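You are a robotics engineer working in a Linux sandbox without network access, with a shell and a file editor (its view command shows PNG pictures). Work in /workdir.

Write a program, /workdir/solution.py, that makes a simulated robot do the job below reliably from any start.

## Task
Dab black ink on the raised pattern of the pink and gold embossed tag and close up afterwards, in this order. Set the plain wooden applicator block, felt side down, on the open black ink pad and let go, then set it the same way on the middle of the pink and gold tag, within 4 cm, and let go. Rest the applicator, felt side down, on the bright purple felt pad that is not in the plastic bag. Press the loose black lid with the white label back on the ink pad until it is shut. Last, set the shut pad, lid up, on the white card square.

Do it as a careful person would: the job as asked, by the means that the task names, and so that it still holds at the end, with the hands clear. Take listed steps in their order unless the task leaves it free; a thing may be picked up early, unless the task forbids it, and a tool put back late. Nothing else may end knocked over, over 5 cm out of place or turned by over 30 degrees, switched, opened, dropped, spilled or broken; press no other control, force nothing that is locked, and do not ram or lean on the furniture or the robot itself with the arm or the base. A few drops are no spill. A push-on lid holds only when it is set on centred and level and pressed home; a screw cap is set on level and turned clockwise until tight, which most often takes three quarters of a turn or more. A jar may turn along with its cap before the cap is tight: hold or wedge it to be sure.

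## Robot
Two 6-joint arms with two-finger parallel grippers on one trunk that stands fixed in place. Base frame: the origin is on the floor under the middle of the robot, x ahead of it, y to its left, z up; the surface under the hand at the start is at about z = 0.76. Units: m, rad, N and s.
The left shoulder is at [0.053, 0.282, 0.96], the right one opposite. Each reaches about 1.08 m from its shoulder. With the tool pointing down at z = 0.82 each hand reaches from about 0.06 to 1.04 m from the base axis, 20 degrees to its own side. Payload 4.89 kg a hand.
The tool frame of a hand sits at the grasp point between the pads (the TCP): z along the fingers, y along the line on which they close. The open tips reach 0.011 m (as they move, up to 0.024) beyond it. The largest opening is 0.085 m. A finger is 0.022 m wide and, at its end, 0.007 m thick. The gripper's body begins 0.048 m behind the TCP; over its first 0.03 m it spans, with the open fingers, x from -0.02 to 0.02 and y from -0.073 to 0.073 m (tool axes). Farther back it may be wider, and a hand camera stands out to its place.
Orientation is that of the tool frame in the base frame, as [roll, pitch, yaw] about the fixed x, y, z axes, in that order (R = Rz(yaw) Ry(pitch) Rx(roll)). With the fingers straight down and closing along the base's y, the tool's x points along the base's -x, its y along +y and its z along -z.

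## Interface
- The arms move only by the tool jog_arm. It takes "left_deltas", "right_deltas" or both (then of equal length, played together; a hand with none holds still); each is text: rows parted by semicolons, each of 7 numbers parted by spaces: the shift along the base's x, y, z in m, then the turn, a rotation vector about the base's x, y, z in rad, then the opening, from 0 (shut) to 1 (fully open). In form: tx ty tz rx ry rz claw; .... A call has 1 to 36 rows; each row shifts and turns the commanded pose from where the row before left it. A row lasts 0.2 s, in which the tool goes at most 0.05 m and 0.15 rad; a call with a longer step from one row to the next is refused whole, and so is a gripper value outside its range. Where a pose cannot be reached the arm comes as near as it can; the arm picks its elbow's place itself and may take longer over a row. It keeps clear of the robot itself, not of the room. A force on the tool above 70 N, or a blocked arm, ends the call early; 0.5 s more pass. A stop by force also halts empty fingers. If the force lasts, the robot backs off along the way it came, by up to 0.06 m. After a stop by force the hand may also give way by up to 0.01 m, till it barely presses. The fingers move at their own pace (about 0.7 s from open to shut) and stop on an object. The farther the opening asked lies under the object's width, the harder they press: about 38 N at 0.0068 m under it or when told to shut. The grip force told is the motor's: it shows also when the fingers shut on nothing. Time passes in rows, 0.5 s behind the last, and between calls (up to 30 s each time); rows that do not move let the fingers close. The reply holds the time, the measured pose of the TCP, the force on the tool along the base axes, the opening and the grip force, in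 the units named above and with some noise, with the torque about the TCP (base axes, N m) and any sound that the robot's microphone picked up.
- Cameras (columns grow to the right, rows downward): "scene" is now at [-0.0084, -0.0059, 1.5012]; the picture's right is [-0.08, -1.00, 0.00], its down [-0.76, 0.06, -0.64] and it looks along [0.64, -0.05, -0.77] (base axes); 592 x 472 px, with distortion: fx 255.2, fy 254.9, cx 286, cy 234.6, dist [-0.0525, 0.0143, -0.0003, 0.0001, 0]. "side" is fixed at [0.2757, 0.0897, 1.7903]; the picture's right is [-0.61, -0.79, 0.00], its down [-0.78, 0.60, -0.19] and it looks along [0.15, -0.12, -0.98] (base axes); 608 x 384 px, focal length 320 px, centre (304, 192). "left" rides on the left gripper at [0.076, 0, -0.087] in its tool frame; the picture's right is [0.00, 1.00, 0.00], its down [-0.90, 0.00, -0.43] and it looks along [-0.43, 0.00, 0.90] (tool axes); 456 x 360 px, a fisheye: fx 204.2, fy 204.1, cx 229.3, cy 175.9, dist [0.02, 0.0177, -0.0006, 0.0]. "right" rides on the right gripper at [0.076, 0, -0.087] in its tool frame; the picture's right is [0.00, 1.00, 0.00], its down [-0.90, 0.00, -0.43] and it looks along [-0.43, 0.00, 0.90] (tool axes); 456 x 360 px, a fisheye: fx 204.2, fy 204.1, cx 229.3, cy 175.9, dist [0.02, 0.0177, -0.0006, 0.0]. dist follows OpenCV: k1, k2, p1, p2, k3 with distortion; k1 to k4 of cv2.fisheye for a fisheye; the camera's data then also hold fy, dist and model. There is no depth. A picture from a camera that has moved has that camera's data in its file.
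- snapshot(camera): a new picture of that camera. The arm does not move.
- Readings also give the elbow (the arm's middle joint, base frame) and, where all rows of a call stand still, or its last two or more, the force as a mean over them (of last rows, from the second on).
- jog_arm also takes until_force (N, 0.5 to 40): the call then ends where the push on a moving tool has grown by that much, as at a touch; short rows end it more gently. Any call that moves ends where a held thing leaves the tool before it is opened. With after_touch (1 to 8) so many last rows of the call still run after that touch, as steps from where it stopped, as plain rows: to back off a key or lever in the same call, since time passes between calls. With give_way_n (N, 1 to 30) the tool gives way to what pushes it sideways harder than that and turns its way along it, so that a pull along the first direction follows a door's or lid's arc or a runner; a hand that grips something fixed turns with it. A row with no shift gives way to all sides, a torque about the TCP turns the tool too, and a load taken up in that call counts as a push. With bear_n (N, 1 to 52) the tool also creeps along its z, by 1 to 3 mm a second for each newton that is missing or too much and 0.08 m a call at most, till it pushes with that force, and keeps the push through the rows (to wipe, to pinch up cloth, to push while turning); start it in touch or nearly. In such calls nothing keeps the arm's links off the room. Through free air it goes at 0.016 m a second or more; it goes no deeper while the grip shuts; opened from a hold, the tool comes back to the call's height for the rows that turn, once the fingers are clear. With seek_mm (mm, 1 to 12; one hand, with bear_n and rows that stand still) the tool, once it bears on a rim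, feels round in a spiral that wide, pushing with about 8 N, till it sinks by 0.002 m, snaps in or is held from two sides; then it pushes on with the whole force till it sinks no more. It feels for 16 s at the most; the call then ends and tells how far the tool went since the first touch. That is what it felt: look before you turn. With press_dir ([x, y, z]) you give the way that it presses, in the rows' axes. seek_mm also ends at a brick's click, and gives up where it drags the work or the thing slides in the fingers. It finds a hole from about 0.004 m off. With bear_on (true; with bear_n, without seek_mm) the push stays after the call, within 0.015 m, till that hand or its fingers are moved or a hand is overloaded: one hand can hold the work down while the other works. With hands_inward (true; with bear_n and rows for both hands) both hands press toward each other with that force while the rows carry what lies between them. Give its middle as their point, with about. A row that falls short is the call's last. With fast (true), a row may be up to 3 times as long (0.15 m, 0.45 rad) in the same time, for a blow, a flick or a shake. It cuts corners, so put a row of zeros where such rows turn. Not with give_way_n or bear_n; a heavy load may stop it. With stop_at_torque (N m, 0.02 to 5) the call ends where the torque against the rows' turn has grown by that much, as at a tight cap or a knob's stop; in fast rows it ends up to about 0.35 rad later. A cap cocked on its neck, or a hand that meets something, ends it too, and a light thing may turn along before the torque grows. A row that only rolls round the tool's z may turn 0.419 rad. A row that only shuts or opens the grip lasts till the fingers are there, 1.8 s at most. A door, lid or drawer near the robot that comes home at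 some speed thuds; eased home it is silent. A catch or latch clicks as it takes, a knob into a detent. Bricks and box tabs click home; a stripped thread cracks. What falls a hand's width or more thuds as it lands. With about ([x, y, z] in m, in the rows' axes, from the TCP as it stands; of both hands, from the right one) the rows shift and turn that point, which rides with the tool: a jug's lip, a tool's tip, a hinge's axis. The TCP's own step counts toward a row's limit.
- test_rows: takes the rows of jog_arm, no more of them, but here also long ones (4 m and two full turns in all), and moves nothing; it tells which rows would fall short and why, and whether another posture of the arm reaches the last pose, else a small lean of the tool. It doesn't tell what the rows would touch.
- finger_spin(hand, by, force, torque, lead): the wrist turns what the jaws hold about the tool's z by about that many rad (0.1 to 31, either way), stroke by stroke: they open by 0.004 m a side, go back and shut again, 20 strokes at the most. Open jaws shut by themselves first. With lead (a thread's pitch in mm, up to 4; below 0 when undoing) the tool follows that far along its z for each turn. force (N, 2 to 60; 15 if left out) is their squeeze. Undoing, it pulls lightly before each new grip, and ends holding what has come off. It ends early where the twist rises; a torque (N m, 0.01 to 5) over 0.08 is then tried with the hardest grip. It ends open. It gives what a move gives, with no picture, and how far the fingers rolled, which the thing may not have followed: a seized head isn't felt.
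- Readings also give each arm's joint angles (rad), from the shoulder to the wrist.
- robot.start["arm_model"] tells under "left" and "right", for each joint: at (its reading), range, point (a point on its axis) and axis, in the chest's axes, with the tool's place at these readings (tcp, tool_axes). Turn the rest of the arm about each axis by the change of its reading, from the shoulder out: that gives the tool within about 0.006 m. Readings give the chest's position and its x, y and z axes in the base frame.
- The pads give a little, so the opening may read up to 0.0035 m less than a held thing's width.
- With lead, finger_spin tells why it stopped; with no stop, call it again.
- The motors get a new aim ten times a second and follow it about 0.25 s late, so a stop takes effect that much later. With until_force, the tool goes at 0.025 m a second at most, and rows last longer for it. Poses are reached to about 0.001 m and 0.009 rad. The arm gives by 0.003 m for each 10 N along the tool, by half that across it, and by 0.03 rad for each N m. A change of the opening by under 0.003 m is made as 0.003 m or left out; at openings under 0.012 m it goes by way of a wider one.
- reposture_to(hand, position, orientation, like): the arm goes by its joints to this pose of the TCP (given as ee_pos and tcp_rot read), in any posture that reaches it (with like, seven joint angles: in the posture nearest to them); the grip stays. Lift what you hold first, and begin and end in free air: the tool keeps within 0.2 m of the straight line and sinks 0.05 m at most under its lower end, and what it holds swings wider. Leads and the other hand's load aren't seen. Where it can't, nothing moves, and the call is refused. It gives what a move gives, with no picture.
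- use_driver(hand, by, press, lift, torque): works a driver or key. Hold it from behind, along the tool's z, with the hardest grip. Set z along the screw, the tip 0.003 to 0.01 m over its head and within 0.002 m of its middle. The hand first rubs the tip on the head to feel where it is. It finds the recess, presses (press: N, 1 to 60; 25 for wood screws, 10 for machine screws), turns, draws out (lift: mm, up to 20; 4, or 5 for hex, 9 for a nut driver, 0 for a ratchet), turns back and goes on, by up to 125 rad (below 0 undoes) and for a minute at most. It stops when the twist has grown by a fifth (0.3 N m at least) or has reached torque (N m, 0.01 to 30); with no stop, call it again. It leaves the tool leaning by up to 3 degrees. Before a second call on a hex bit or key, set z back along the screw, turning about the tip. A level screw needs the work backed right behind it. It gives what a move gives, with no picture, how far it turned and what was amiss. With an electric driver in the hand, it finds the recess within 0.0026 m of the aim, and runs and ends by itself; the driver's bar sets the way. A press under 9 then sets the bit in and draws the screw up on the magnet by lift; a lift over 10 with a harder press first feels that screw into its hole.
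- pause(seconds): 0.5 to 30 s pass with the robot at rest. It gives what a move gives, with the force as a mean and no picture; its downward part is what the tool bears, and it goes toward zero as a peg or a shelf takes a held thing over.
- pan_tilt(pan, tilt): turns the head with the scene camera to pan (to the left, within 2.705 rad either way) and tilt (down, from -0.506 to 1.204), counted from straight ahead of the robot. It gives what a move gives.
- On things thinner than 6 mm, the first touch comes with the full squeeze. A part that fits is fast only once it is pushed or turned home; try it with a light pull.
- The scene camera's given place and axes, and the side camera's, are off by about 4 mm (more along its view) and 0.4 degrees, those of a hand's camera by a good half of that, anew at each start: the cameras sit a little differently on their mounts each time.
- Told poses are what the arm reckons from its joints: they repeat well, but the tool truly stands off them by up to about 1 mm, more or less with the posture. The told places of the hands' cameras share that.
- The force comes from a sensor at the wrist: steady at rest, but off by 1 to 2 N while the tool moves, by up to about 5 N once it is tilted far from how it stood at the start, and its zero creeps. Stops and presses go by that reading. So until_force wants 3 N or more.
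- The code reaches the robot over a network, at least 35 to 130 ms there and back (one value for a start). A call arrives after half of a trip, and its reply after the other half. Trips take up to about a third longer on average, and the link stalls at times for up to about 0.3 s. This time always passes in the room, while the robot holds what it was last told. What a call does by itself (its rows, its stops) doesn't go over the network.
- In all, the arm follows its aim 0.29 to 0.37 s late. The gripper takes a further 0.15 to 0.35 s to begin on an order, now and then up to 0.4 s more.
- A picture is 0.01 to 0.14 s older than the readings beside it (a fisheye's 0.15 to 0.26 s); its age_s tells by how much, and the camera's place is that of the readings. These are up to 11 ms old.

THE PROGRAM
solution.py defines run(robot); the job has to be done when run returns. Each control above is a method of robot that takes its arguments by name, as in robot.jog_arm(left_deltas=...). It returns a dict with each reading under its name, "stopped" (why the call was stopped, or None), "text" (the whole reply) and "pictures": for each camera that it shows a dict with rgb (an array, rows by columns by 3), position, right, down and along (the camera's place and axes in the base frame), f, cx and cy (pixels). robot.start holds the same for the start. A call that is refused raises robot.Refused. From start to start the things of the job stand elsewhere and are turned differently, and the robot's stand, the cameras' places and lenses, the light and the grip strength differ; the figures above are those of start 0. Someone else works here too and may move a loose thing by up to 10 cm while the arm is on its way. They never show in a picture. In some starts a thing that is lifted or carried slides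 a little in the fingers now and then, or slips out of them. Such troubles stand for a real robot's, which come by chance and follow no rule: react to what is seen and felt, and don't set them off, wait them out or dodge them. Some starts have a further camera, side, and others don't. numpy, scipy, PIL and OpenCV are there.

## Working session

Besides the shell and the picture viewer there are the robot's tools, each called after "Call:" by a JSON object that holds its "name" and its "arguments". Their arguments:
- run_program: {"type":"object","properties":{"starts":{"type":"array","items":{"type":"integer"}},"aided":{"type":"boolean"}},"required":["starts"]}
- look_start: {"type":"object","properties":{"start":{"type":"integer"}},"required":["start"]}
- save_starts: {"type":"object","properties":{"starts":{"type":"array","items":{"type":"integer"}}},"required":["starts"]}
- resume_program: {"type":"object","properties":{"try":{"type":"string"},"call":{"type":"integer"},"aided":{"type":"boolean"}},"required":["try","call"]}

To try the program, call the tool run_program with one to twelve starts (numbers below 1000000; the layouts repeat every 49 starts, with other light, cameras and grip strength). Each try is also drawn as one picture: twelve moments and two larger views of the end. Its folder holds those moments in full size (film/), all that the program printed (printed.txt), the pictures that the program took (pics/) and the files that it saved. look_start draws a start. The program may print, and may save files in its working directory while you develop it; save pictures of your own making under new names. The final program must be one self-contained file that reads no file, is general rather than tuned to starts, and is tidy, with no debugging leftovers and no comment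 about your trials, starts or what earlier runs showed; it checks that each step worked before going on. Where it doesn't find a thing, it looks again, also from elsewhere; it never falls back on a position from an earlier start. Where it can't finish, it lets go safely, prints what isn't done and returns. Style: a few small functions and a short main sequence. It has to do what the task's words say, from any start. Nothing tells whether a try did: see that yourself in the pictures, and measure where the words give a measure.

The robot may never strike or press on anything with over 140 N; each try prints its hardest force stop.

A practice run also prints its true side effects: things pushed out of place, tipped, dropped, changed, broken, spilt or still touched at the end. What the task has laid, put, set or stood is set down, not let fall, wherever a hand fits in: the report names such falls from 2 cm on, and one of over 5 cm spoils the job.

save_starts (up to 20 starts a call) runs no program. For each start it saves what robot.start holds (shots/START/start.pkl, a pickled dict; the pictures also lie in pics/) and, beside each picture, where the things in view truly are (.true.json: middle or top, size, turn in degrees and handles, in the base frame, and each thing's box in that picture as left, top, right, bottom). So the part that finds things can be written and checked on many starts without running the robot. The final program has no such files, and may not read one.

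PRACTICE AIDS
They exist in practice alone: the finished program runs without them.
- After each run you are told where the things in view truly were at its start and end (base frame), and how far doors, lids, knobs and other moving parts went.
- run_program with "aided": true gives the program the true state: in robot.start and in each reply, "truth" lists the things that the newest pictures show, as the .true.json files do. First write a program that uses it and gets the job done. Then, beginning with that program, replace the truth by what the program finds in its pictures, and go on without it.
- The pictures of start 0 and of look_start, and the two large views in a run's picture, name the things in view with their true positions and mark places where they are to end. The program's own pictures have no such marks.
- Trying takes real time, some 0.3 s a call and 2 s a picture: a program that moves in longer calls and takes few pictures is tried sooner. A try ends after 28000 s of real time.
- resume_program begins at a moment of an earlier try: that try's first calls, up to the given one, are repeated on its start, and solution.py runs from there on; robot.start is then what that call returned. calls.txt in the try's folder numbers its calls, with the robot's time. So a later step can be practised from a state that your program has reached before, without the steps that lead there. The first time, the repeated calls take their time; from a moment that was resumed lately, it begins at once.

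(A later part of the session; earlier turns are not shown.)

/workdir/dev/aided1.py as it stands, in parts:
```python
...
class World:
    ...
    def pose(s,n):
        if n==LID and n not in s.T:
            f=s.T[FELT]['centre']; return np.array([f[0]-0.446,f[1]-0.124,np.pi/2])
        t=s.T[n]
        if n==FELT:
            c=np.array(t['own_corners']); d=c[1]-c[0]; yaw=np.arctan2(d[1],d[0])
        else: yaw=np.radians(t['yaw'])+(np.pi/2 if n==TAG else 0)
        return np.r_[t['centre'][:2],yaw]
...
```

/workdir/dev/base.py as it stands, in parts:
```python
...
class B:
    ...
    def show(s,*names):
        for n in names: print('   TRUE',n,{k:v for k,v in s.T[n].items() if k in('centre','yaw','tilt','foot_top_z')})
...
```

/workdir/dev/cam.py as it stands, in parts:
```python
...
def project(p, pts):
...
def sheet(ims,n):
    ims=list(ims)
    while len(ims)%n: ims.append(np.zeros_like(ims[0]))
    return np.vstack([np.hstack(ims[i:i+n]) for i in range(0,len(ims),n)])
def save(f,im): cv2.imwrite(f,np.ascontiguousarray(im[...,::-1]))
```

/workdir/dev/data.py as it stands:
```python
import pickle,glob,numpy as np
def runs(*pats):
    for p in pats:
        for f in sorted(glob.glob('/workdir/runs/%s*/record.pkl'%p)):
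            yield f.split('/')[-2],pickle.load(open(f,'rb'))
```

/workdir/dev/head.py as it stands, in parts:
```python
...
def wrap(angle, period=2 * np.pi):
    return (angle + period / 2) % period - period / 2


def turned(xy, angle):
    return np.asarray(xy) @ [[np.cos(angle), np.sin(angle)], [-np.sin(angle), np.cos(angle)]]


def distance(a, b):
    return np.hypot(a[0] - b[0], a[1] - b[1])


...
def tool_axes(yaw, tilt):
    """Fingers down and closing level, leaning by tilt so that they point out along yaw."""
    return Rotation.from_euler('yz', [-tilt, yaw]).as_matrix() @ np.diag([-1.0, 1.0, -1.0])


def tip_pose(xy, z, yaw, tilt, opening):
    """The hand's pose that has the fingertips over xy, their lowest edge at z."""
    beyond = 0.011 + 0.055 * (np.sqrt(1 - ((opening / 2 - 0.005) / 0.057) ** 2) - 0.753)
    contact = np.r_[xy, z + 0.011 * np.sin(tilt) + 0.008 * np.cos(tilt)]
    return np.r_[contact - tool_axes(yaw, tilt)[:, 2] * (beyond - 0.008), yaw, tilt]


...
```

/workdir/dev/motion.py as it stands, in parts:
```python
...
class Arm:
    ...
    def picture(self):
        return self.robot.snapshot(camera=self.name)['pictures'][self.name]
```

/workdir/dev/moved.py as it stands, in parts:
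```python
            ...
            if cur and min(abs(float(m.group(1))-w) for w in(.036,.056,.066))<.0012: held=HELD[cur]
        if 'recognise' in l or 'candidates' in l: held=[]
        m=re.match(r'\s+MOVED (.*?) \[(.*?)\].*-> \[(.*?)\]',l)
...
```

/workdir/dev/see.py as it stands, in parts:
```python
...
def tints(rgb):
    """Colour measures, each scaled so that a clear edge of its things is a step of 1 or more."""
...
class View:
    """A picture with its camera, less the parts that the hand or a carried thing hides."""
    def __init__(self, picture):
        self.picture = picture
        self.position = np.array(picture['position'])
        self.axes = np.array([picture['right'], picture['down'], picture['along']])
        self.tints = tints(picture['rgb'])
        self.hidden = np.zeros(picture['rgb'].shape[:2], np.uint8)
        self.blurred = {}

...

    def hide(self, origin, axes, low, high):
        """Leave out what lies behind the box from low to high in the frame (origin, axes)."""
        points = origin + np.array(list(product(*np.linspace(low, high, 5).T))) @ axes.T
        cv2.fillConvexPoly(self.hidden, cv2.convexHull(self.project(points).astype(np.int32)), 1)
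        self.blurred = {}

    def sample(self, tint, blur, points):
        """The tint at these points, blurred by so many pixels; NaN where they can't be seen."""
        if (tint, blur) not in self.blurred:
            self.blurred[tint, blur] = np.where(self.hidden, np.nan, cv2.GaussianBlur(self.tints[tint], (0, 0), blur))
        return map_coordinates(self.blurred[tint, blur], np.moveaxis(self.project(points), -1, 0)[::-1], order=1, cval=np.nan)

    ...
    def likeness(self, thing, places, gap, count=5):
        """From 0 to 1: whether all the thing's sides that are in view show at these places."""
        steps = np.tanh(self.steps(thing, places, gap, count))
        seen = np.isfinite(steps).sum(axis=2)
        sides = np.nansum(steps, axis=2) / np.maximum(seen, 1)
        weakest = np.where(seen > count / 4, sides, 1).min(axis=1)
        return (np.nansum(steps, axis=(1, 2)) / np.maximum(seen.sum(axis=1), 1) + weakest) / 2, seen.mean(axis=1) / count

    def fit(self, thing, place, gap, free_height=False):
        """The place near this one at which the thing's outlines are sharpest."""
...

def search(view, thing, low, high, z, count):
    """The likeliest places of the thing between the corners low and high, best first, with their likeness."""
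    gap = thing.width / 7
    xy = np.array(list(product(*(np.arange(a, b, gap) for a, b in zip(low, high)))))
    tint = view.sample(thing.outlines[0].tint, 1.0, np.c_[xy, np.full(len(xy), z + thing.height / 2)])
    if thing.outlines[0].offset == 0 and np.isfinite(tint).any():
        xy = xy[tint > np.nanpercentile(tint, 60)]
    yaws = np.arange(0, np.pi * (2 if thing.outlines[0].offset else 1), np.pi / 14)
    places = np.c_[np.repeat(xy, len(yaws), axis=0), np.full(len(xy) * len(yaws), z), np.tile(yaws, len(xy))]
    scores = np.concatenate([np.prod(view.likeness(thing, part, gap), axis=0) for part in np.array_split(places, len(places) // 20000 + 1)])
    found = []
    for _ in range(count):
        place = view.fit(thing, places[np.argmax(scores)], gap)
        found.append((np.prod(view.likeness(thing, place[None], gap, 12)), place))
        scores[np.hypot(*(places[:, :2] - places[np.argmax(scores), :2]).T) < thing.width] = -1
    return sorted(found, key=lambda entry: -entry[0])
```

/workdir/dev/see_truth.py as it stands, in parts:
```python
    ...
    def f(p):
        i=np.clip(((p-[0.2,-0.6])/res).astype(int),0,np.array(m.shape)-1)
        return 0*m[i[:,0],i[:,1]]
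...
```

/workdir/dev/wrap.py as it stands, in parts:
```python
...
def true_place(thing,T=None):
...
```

View /workdir/dev/a.png

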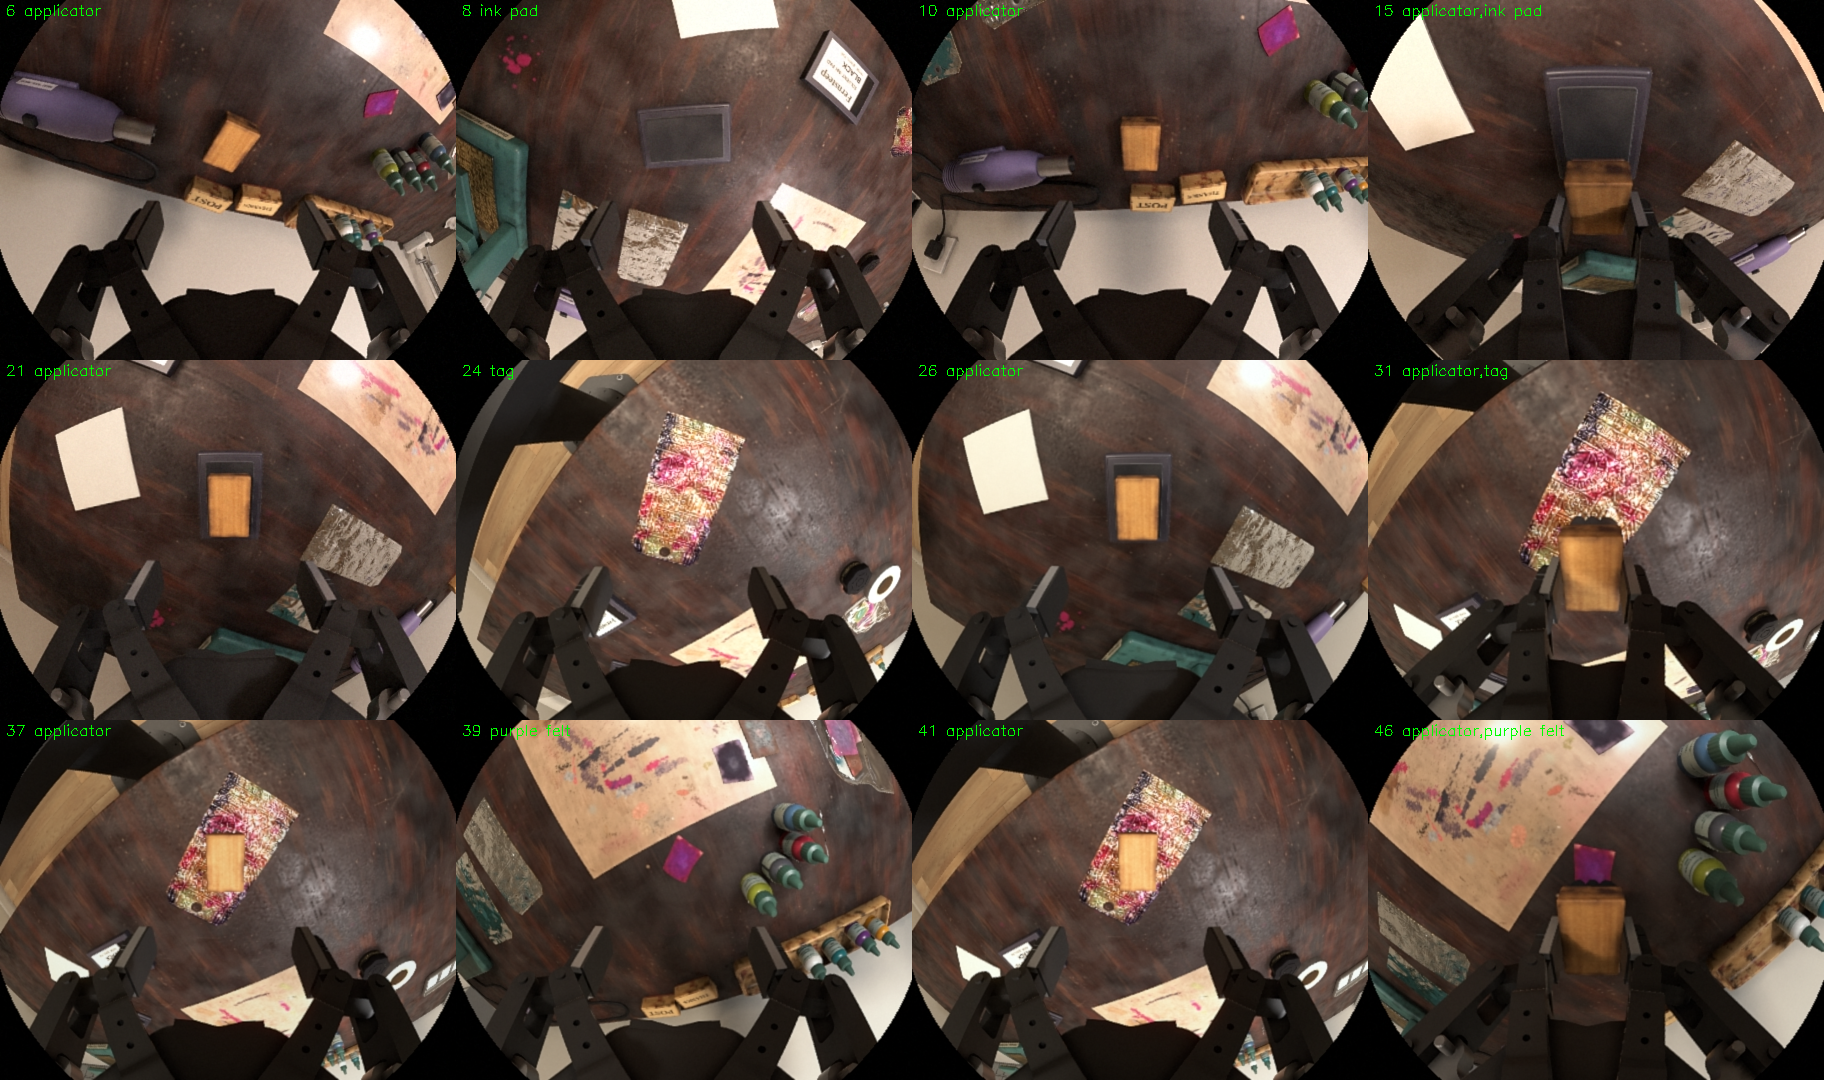

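View /workdir/dev/b.png

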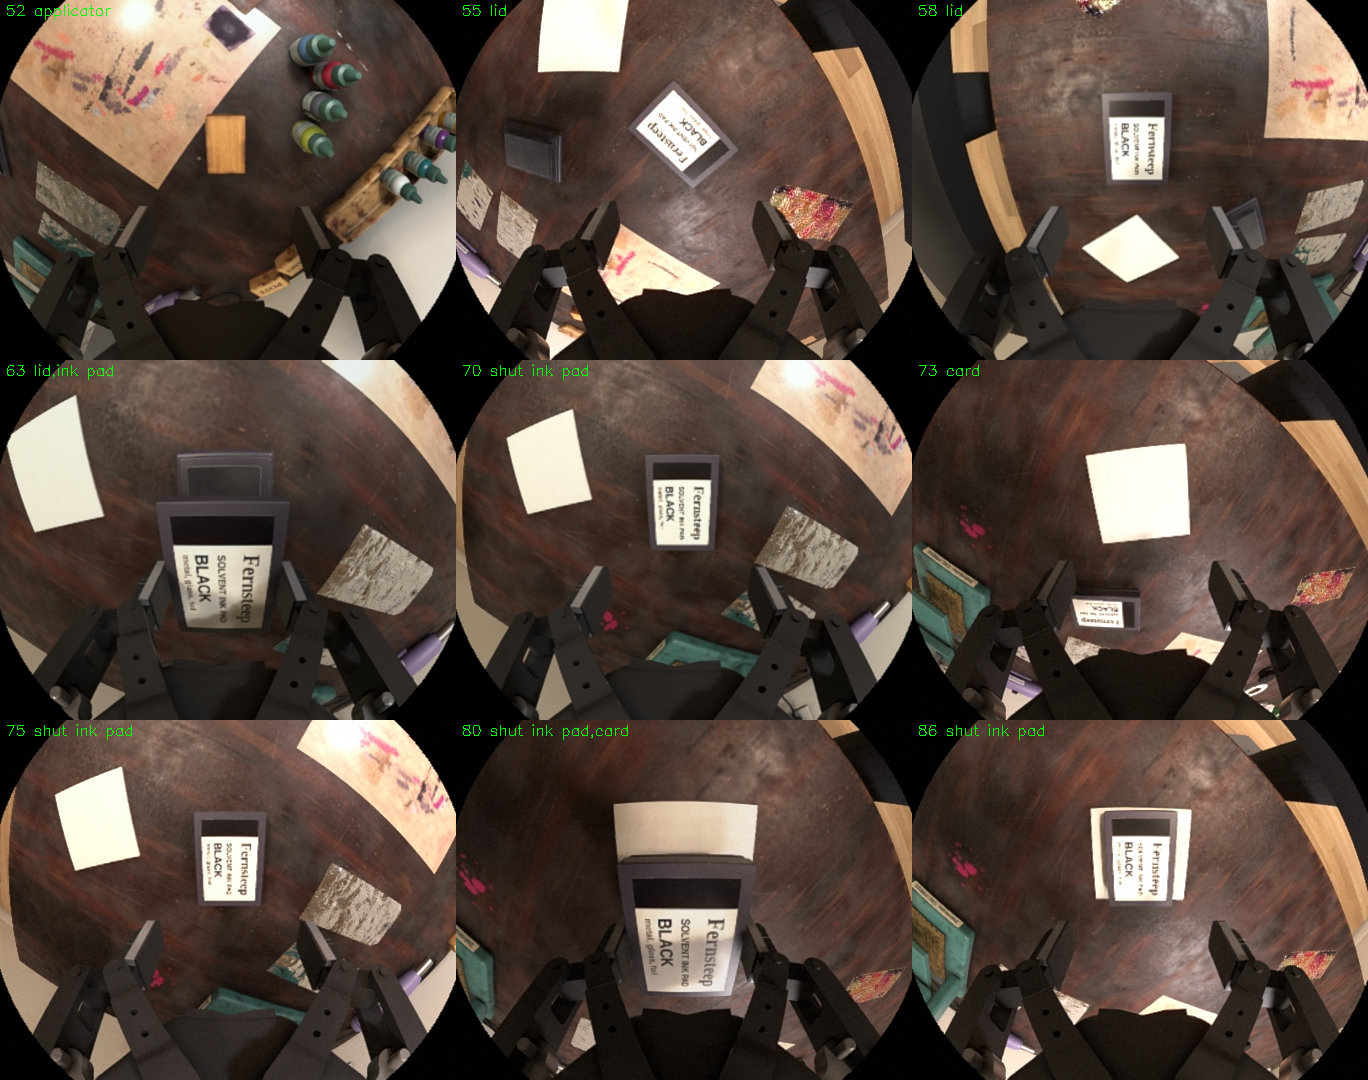

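```bash
cd /workdir/dev; cat > t_cal.py <<'E'
from data import *
from cam import *
def orth(p,pl,z,hx,hy,res):
    a=np.arange(-hx,hx,res)+res/2; b=np.arange(-hy,hy,res)+res/2
    A,B=np.meshgrid(a,b); c,s=np.cos(pl[3]),np.sin(pl[3])
    uv=project(p,np.stack([pl[0]+c*A-s*B,pl[1]+s*A+c*B,np.full_like(A,z)],-1)).astype(np.float32)
    return cv2.remap(p['rgb'],uv[...,0],uv[...,1],cv2.INTER_CUBIC)
if __name__=='__main__':
  ims=[]
  for name,R in list(runs('021'))[:5]:
    r=[r for r in R if r['fn']=='recognise' and r['thing']=='lid'][-1]; ims.append(orth(r['pic'],r['true'],0.772,0.06,0.045,0.0003))
    r=[r for r in R if r['fn']=='confirm' and r['thing']=='lid'][-1]; ims.append(orth(r['pic'],r['true'],r['true'][2]+0.012,0.06,0.045,0.0003)); print(r['true'],r['args'],r['pic']['truth']['ink pad lid'])
    r=[r for r in R if r['fn']=='confirm' and r['thing']=='ink pad'][-1]; ims.append(np.clip(orth(r['pic'],r['true'],0.768,0.06,0.045,0.0003)*2.,0,255).astype(np.uint8))
    r=[r for r in R if r['fn']=='recognise' and r['thing']=='ink pad'][0]; ims.append(np.clip(orth(r['pic'],r['true'],0.768,0.06,0.045,0.0003)*2.,0,255).astype(np.uint8))
  save('a.png',sheet(ims,4))
E
python3 t_cal.py
```

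```text
[ 0.641      -0.278       0.794       2.07694181] (array([ 0.6411    , -0.2779    ,  0.795     , -4.20629633]),) {'name': 'ink pad lid', 'centre': [0.641, -0.278, 0.801], 'size': [0.096, 0.066, 0.012], 'yaw': 119.0, 'tilt': 0, 'foot_top_z': [0.794, 0.808]}
[ 0.601      -0.129       0.795       2.98451302] (array([ 0.6007    , -0.1289    ,  0.795     , -3.29869633]),) {'name': 'ink pad lid', 'centre': [0.601, -0.129, 0.801], 'size': [0.096, 0.066, 0.012], 'yaw': 171.0, 'tilt': 0, 'foot_top_z': [0.795, 0.808]}
[ 0.579      -0.198       0.794      -1.04719755] (array([ 0.5795    , -0.1987    ,  0.795     , -1.04719633]),) {'name': 'ink pad lid', 'centre': [0.579, -0.198, 0.801], 'size': [0.096, 0.066, 0.012], 'yaw': -60.0, 'tilt': 1, 'foot_top_z': [0.794, 0.808]}
[ 0.629      -0.216       0.794      -2.49582083] (array([ 0.629     , -0.215     ,  0.795     , -2.49579633]),) {'name': 'ink pad lid', 'centre': [0.629, -0.216, 0.801], 'size': [0.096, 0.066, 0.012], 'yaw': -143.0, 'tilt': 0, 'foot_top_z': [0.794, 0.808]}
[ 0.72       -0.186       0.792      -2.86233997] (array([ 0.72      , -0.1861    ,  0.795     , -2.86229633]),) {'name': 'ink pad lid', 'centre': [0.72, -0.186, 0.799], 'size': [0.096, 0.066, 0.012], 'yaw': -164.0, 'tilt': 0, 'foot_top_z': [0.792, 0.805]}
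```

View /workdir/dev/a.png

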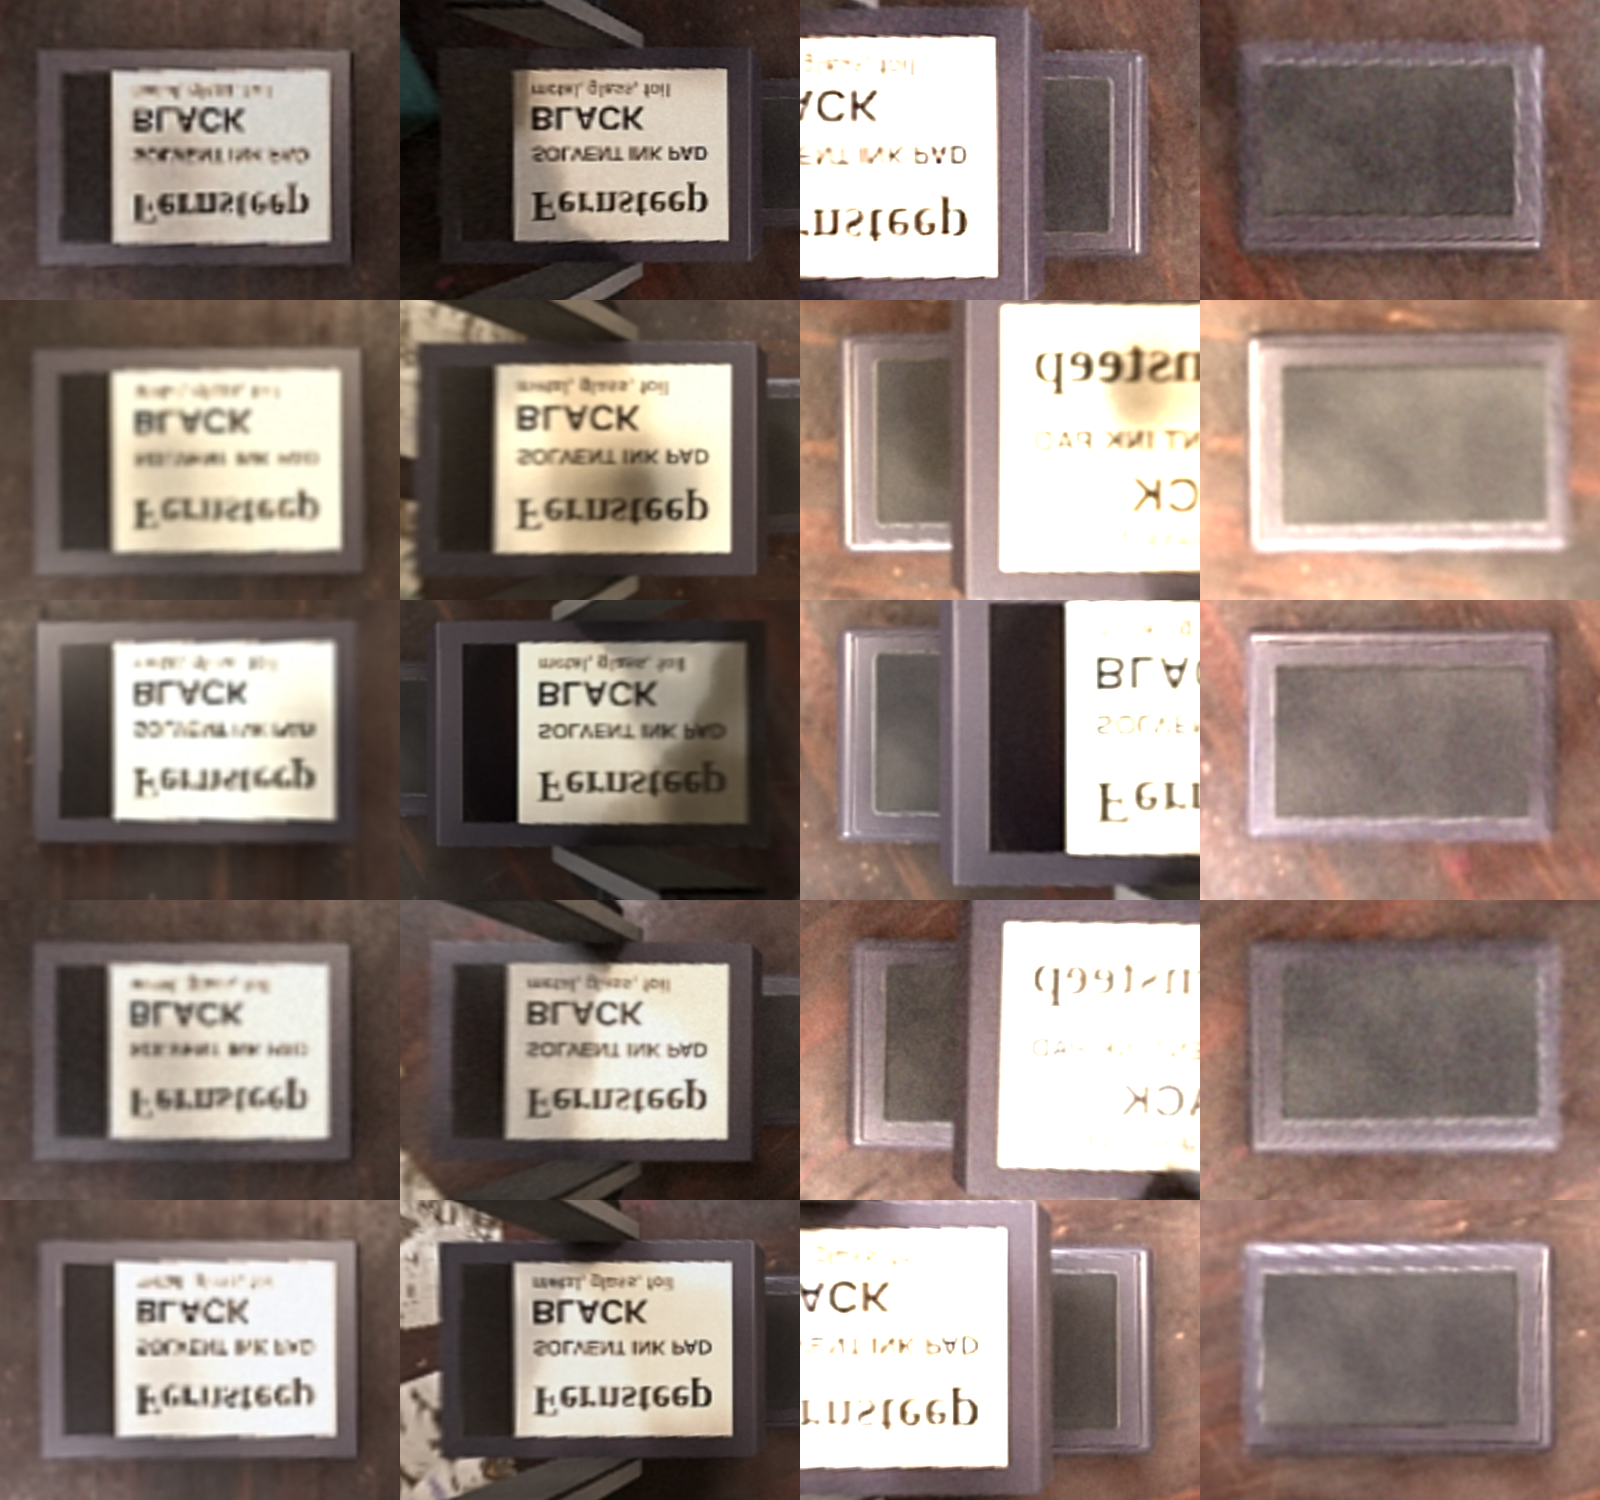

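```bash
cd /workdir/dev; cat >> see.py <<'E'
def hand_view(picture, pose, width):
    """A hand camera's view without the black around its circle and without the hand itself."""
    view = View(picture)
    rows, columns = np.indices(view.hidden.shape)
    view.hidden[np.hypot(columns - picture['cx'], rows - picture['cy']) > 1.06 * picture['f']] = 1
    for mirror in ([1, 1, 1], [1, -1, 1]):
        axes = tool_axes(*pose[3:]) * mirror
        view.hide(pose[:3], axes, [-0.014, width / 2, -0.03], [0.014, width / 2 + 0.013, overhang(width) + 0.002])
        view.hide(pose[:3], axes, [-0.022, width / 2 - 0.008, -0.07], [0.022, 0.075, -0.022])
        view.hide(pose[:3], axes, [-0.022, 0, -0.09], [0.022, 0.075, -0.044])
    return view
E
python3 - <<'E'
import re
s=open('/workdir/dev/head.py').read()
s=s.replace('''def tip_pose(xy, z, yaw, tilt, opening):
    """The hand's pose that has the fingertips over xy, their lowest edge at z."""
    beyond = 0.011 + 0.055 * (np.sqrt(1 - ((opening / 2 - 0.005) / 0.057) ** 2) - 0.753)
    contact = np.r_[xy, z + 0.011 * np.sin(tilt) + 0.008 * np.cos(tilt)]
    return np.r_[contact - tool_axes(yaw, tilt)[:, 2] * (beyond - 0.008), yaw, tilt]
''','''def overhang(opening):
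    """How far the fingertips reach beyond the TCP."""
    return 0.011 + 0.055 * (np.sqrt(1 - ((opening / 2 - 0.005) / 0.057) ** 2) - 0.753)


def tip_pose(xy, z, yaw, tilt, opening):
    """The hand's pose that has the fingertips over xy, their lowest edge at z."""
    contact = np.r_[xy, z + 0.011 * np.sin(tilt) + 0.008 * np.cos(tilt)]
    return np.r_[contact - tool_axes(yaw, tilt)[:, 2] * (overhang(opening) - 0.008), yaw, tilt]
''')
open('/workdir/dev/head.py','w').write(s)
E
cat > lib.py <<'E'
import sys,pickle,time,types,warnings; sys.path.insert(0,'/workdir/dev')
from data import *
from cam import sheet,save
import cv2
from scipy.spatial.transform import Rotation
def load():
    src=''.join(open('/workdir/dev/'+f).read()+'\n' for f in ('head.py','see.py','motion.py','job.py','wrap.py'))
    S=types.ModuleType('S'); exec(src,S.__dict__); return S
S=load(); BY={t.name:t for t in (S.APPLICATOR,S.PAD,S.LID,S.SHUT_PAD,S.TAG,S.FELT,S.CARD,S.SHEET)}
def view(p):
    c=p['cam']
    if c=='scene': return S.View(p)
    r=p['readings']; ax=Rotation.from_euler('xyz',r[c+'_tcp_rot']).as_matrix()
    return S.hand_view(p,np.r_[r[c+'_ee_pos'],np.arctan2(-ax[0,1],ax[1,1]),np.arcsin(-ax[2,0])],r[c+'_gripper_width'])
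def draw(im,v,th,pl,col,k=1):
    for o in th.outlines:
        c=pl[:2]+S.turned(np.array([[1,1],[1,-1],[-1,-1],[-1,1]])*[o.length/2,o.width/2]+[o.offset,0],pl[3])
        c=np.concatenate([np.linspace(a,b,6) for a,b in zip(c,np.roll(c,1,0))])
        cv2.polylines(im,[(((v.project(np.c_[c,np.full(len(c),pl[2]+o.top)])+.5)*k-.5)*16).astype(np.int32)],True,col,1,cv2.LINE_AA,4)
E
python3 - <<'E'
from lib import *
name,R=list(runs('021'))[2]
P={r['pic']['n']:r['pic'] for r in R}
ims=[]
for n in (8,15,31,58,63,80):
    v=view(P[n]); im=(255*(P[n]['rgb']/255.)**0.5).astype(np.uint8)
    cv2.drawContours(im,cv2.findContours(v.hidden,cv2.RETR_LIST,cv2.CHAIN_APPROX_NONE)[0],-1,(0,255,0),1); ims.append(im)
save('a.png',sheet(ims,3))
E
```

```text
(no output)
```

View /workdir/dev/a.png

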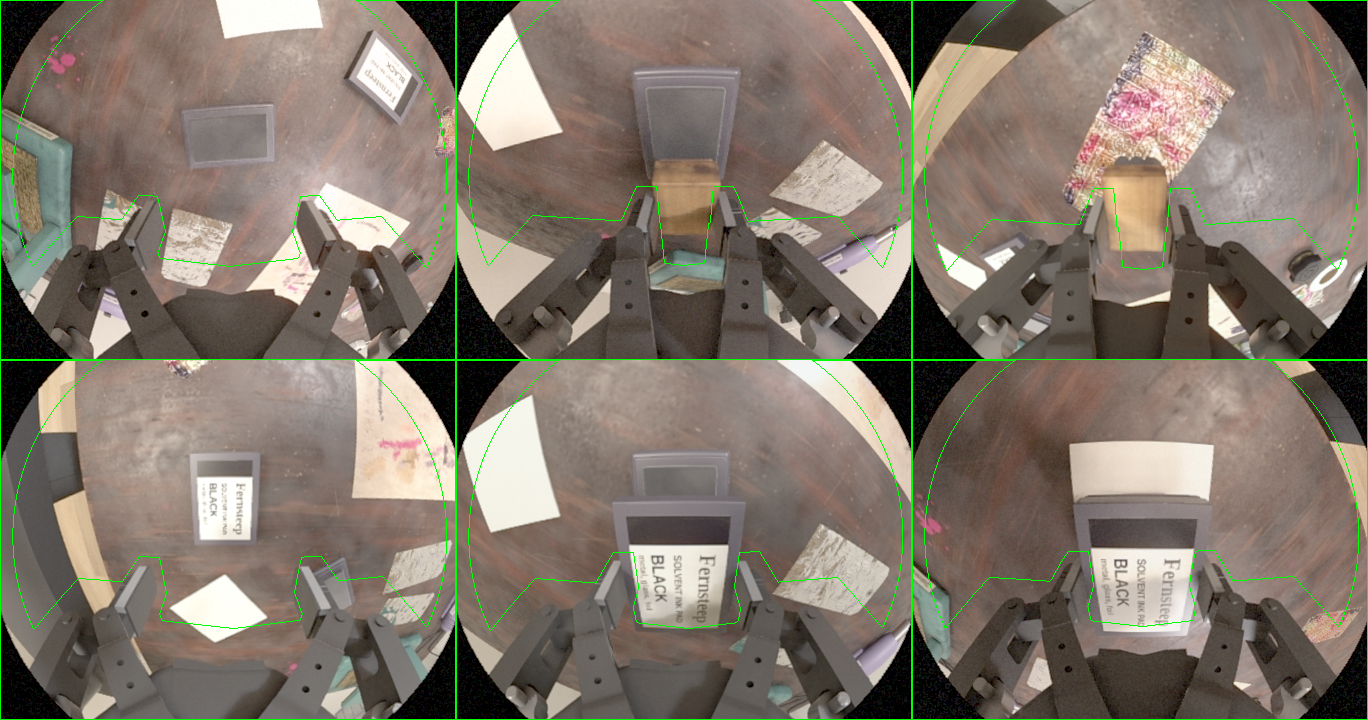

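```bash
cd /workdir/dev; python3 - <<'E'
s=open('see.py').read()
s=s[:s.index('def hand_view')]
old=s[s.index('    def hide(self'):s.index('    def sample(')]
new='''    def hide_hand(self):
        """Leave out the fingers, and the black around the hand camera's circle."""
        down, right = (np.indices(self.hidden.shape).T - [self.picture['cy'], self.picture['cx']]).T / self.picture['f']
        self.hidden[(down > 0.08) | (np.hypot(down, right) > 1.06)] = 1
        return self

    def hide(self, thing, place, margin=0.004):
        """Leave out what lies behind the thing."""
        half = np.array([thing.length, thing.width]) / 2 + margin
        box = np.array(list(product(*np.linspace([*-half, 0], [*half, thing.height], 5).T)))
        points = place[:3] + np.c_[turned(box[:, :2], place[3]), box[:, 2]]
        cv2.fillConvexPoly(self.hidden, cv2.convexHull(self.project(points).astype(np.int32)), 1)

'''
s=s.replace(old,new)
s=s.replace('''            self.blurred[tint, blur] = np.where(self.hidden, np.nan, cv2.GaussianBlur(self.tints[tint], (0, 0), blur))
''','''            self.blurred[tint, blur] = np.where(self.hidden, np.nan, cv2.GaussianBlur(self.tints[tint], (0, 0), blur))
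''')
open('see.py','w').write(s)
s=open('lib.py').read()
a=s.index("    r=p['readings']"); b=s.index('def draw')
s=s[:a]+"    return S.View(p).hide_hand()\n"+s[b:]
open('lib.py','w').write(s)
E
cat > t_rec.py <<'E'
from lib import *
import collections
from multiprocessing import Pool
only=sys.argv[1].split(',') if sys.argv[1]!='all' else list(BY)
def one(a):
    name,R=a; out=[]
    for r in R:
        if r['fn']!='recognise' or r['thing'] not in only or r['true'] is None: continue
        th=BY[r['thing']]; v=view(r['pic']); near,z=r['args']; t=r['true']
        if S.distance(near,t)>0.09: continue
        t0=time.time()
        F=S.search(v,th,near[:2]-0.1,near[:2]+0.1,z,3)
        k=[i for i,f in enumerate(F) if S.distance(f[1],t)<0.012]
        o=max([f[0] for f in F if S.distance(f[1],t)>=0.012]+[0])
        if not k: out.append((th.name,name,r['pic']['n'],-1,0,o,0,0,0,0)); continue
        p=F[k[0]][1]
        for g in (0.003,0.002): p=v.fit(th,p,g)
        out.append((th.name,name,r['pic']['n'],k[0],F[k[0]][0],o,v.likeness(th,p[None],0.003,12)[0][0],S.distance(p,t)*1e3,np.degrees(S.wrap(p[3]-t[3],np.pi/2 if th is S.CARD else np.pi)),time.time()-t0))
    return out
if __name__=='__main__':
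  cv2.setNumThreads(0)
  A=sum(Pool(2).map(one,list(runs(*sys.argv[2:]))),[])
  for th in only:
    B=[a for a in A if a[0]==th]
    if not B: continue
    X=np.array([b[3:] for b in B],float); q=lambda i:np.round(np.percentile(X[:,i],[0,10,50,90,100]),2)
    print(th,len(B),'rank',collections.Counter(X[:,0].astype(int).tolist()),'\n  score',q(1),'false',q(2),'fine',q(3),'\n  err',q(4),'yaw',q(5),'t',q(6)[2])
    for b in sorted(B,key=lambda b:b[4]-b[5])[:4]: print('     ',b[1],b[2],np.round(b[3:9],2))
E
time OMP_NUM_THREADS=1 python3 t_rec.py all 020 021
```

```text
applicator 105 rank Counter({0: 105}) 
  score [0.41 0.63 0.83 0.93 0.95] false [0.1  0.14 0.23 0.34 0.44] fine [0.35 0.59 0.75 0.91 0.92] 
  err [0.36 1.01 2.32 4.66 6.44] yaw [-3.32 -1.16 -0.15  0.6  50.44] t 0.1
      021_start88 38 [0.   0.41 0.3  0.5  3.08 0.45]
      021_start88 42 [0.   0.41 0.3  0.51 2.84 0.43]
      021_start88 6 [ 0.    0.5   0.31  0.35  1.16 50.44]
      021_start88 12 [ 0.    0.52  0.31  0.58  2.29 -1.76]
ink pad 16 rank Counter({0: 15, -1: 1}) 
  score [0.   0.86 0.9  0.93 0.94] false [0.13 0.21 0.28 0.49 0.65] fine [0.   0.84 0.9  0.92 0.93] 
  err [0.   0.63 2.11 3.56 4.43] yaw [-0.49 -0.4   0.14  0.51  0.72] t 0.09
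      021_start90 135 [-1.    0.    0.35  0.    0.    0.  ]
      021_start75 8 [0.   0.92 0.65 0.92 0.84 0.39]
      020_start58 9 [ 0.    0.91  0.49  0.91  2.18 -0.14]
      021_start71 9 [ 0.    0.93  0.49  0.9   0.95 -0.36]
lid 35 rank Counter({0: 35}) 
  score [0.58 0.65 0.74 0.83 0.87] false [0.04 0.1  0.3  0.38 0.45] fine [0.08 0.55 0.86 0.94 0.94] 
  err [0.35 1.02 2.76 4.78 5.63] yaw [-0.33 -0.3   0.    0.32  0.55] t 0.26
      021_start90 133 [0.   0.65 0.45 0.08 4.4  0.33]
      020_start58 87 [0.   0.71 0.45 0.52 3.38 0.27]
      020_start58 95 [ 0.    0.58  0.31  0.61  2.69 -0.09]
      021_start61 66 [ 0.    0.61  0.29  0.74  3.34 -0.3 ]
shut ink pad 43 rank Counter({0: 33, -1: 10}) 
  score [0.   0.   0.75 0.82 0.83] false [0.08 0.1  0.16 0.62 0.71] fine [0.   0.   0.87 0.95 0.97] 
  err [0.   0.   1.61 4.57 9.86] yaw [-0.94 -0.42  0.    0.43 89.56] t 0.24
      021_start87 91 [-1.    0.    0.71  0.    0.    0.  ]
      021_start71 101 [-1.   0.   0.7  0.   0.   0. ]
      021_start71 96 [-1.    0.    0.68  0.    0.    0.  ]
      021_start71 126 [-1.    0.    0.65  0.    0.    0.  ]
tag 13 rank Counter({0: 13}) 
  score [0.4  0.41 0.54 0.66 0.68] false [0.01 0.12 0.15 0.18 0.19] fine [0.26 0.39 0.47 0.52 0.71] 
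  err [0.47 0.79 1.91 4.98 6.18] yaw [-0.72 -0.43  0.27  0.84  1.26] t 0.18
      021_start128 25 [0.   0.4  0.17 0.26 2.19 0.1 ]
      021_start88 25 [0.   0.41 0.16 0.39 2.98 1.26]
      021_start87 31 [0.   0.49 0.15 0.4  0.47 0.37]
      021_start90 33 [0.   0.52 0.17 0.48 1.71 0.1 ]
purple felt 13 rank Counter({0: 13}) 
  score [0.9  0.91 0.91 0.92 0.92] false [0.37 0.39 0.47 0.62 0.65] fine [0.85 0.85 0.86 0.87 0.87] 
  err [0.92 1.99 2.86 4.89 5.92] yaw [-6.07 -4.08 -3.55 -3.03 -2.32] t 0.12
      020_start58 71 [ 0.    0.91  0.65  0.86  0.92 -6.07]
      020_start54 49 [ 0.    0.91  0.62  0.86  1.95 -2.32]
      021_start71 49 [ 0.    0.92  0.6   0.86  3.11 -3.6 ]
      021_start128 40 [ 0.    0.9   0.47  0.85  2.14 -3.55]
card 12 rank Counter({0: 12}) 
  score [0.71 0.9  0.94 0.97 0.98] false [0.   0.   0.06 0.16 0.22] fine [0.43 0.82 0.97 0.98 0.98] 
  err [0.79 1.08 2.94 4.19 5.44] yaw [-0.85 -0.66  0.02  0.26  0.53] t 0.12
      021_start71 81 [ 0.    0.71  0.22  0.94  1.39 -0.25]
      021_start80 80 [ 0.    0.93  0.16  0.98  4.23 -0.15]
      021_start87 78 [0.   0.9  0.12 0.97 3.26 0.14]
      021_start128 72 [ 0.    0.92  0.11  0.97  2.92 -0.85]
real	0m24.803s
user	0m40.810s
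sys	0m1.005s
```

```bash
cd /workdir/dev; cat > show.py <<'E'
from lib import *
# show.py run:n:thing ...
ims=[]
for a in sys.argv[1:]:
    rn,n,t=a.split(':'); R=pickle.load(open('/workdir/runs/%s/record.pkl'%rn,'rb'))
    r=[r for r in R if r['pic']['n']==int(n) and r['thing'].startswith(t)][0]; th=BY[r['thing']]
    v=view(r['pic']); tr=r['true'] if r['true'] is not None else r['out']
    im=cv2.resize((255*(r['pic']['rgb']/255.)**0.75).astype(np.uint8),None,fx=2,fy=2,interpolation=cv2.INTER_CUBIC)
    if r['fn']=='recognise':
        near,z=r['args']; F=S.search(v,th,near[:2]-0.1,near[:2]+0.1,z,3); draw(im,v,th,F[0][1],(0,255,0),2)
    elif r['out'] is not None and r['fn']!='candidates': draw(im,v,th,r['out'],(0,255,0),2)
    c=(v.project(tr[:3])*2).astype(int); im=cv2.copyMakeBorder(im,200,200,200,200,0)[c[1]:c[1]+400,c[0]:c[0]+400].copy()
    cv2.putText(im,a,(5,15),0,0.5,(0,255,255),1); ims.append(im)
save('a.png',sheet(ims,4))
E
python3 show.py 021_start88:6:app 021_start88:38:app 021_start88:12:app 021_start90:135:ink 021_start90:133:lid 020_start58:87:lid 021_start87:91:shut 021_start71:101:shut
```

```text
(no output)
```

View /workdir/dev/a.png

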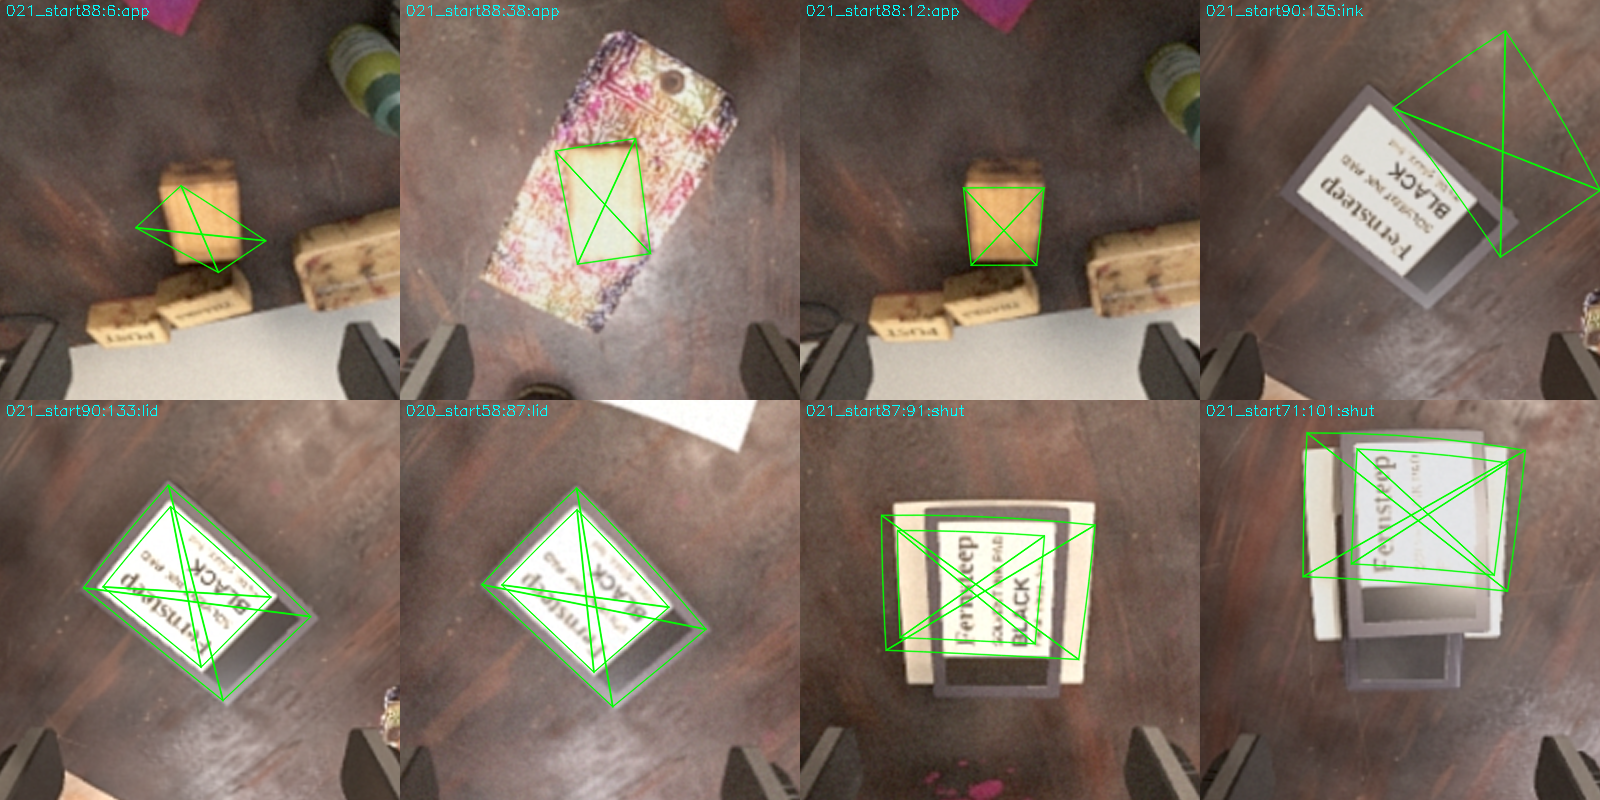

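```bash
cd /workdir/dev; sed -i 's/zip(c,np.roll(c,1,0))/zip(c,np.roll(c,-1,0))/' lib.py
python3 - <<'E'
s=open('see.py').read()
old=s[s.index('def search('):]
new='''def search(view, thing, low, high, z, gap, count):
    """The likeliest places of the thing between the corners low and high, best first, with their likeness."""
    xy = np.array(list(product(*(np.arange(a, b, gap) for a, b in zip(low, high)))))
    tint = np.nan_to_num(view.sample(thing.outlines[0].tint, 2.0, np.c_[xy, np.full(len(xy), z + thing.height / 2)]), nan=-99)
    xy = xy[tint >= np.percentile(tint, 60)]
    yaws = np.arange(0, np.pi * (2 if thing.outlines[0].offset else 1), 2 * gap / thing.length)
    places = np.c_[np.repeat(xy, len(yaws), axis=0), np.full(len(xy) * len(yaws), z), np.tile(yaws, len(xy))]
    scores = np.concatenate([np.prod(view.likeness(thing, part, gap), axis=0) for part in np.array_split(places, len(places) // 20000 + 1)])
    found = []
    for _ in range(count):
        place = view.fit(thing, places[np.argmax(scores)], gap)
        found.append((np.prod(view.likeness(thing, place[None], gap, 12)), place))
        scores[np.hypot(*(places[:, :2] - places[np.argmax(scores), :2]).T) < thing.width] = -1
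    return sorted(found, key=lambda entry: -entry[0])
'''
open('see.py','w').write(s.replace(old,new))
E
cat > t_false.py <<'E'
from lib import *
from multiprocessing import Pool
th=BY[sys.argv[1]]; gap=float(sys.argv[2])
def crop(p,v,pl,txt):
    im=cv2.resize(p['rgb'],None,fx=2,fy=2,interpolation=cv2.INTER_CUBIC); draw(im,v,th,pl,(0,255,0),2)
    c=np.clip((v.project(pl[:3])*2).astype(int),0,[911,719]); im=cv2.copyMakeBorder(im,110,110,110,110,0)[c[1]:c[1]+220,c[0]:c[0]+220].copy()
    cv2.putText(im,txt,(3,13),0,0.45,(0,255,255),1); return im
def one(a):
    name,R=a; out=[]
    for n,p in {r['pic']['n']:r['pic'] for r in R if r['fn']=='recognise'}.items():
        v=view(p); t=S.true_place(th,p['truth']); c=np.array(p['position'])+np.array(p['along'])*(p['position'][2]-.76)/-p['along'][2]*0.9
        z=t[2] if t is not None and S.distance(t,c)<0.1 else 0.76
        for sc,pl in S.search(v,th,c[:2]-0.16,c[:2]+0.16,z,gap,3):
            d=9 if t is None else S.distance(pl,t)
            if d>0.012 and d<0.03: continue
            out.append((sc,d<0.03,S.distance(pl,c),crop(p,v,pl,'%s:%d %.2f d%d'%(name[9:],n,sc,S.distance(pl,c)*1e3))))
    return out
if __name__=='__main__':
  cv2.setNumThreads(0)
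  A=sum(Pool(2).map(one,list(runs(*sys.argv[3:]))),[])
  F=sorted([a for a in A if not a[1]],key=lambda a:-a[0]); T=sorted([a for a in A if a[1] and a[2]<0.06],key=lambda a:a[0])
  save('a.png',sheet([a[3] for a in F[:24]+T[:16]],8))
E
time OMP_NUM_THREADS=1 python3 t_false.py applicator 0.005 020 021
```

```text
real	0m31.449s
user	0m51.913s
sys	0m2.849s
```

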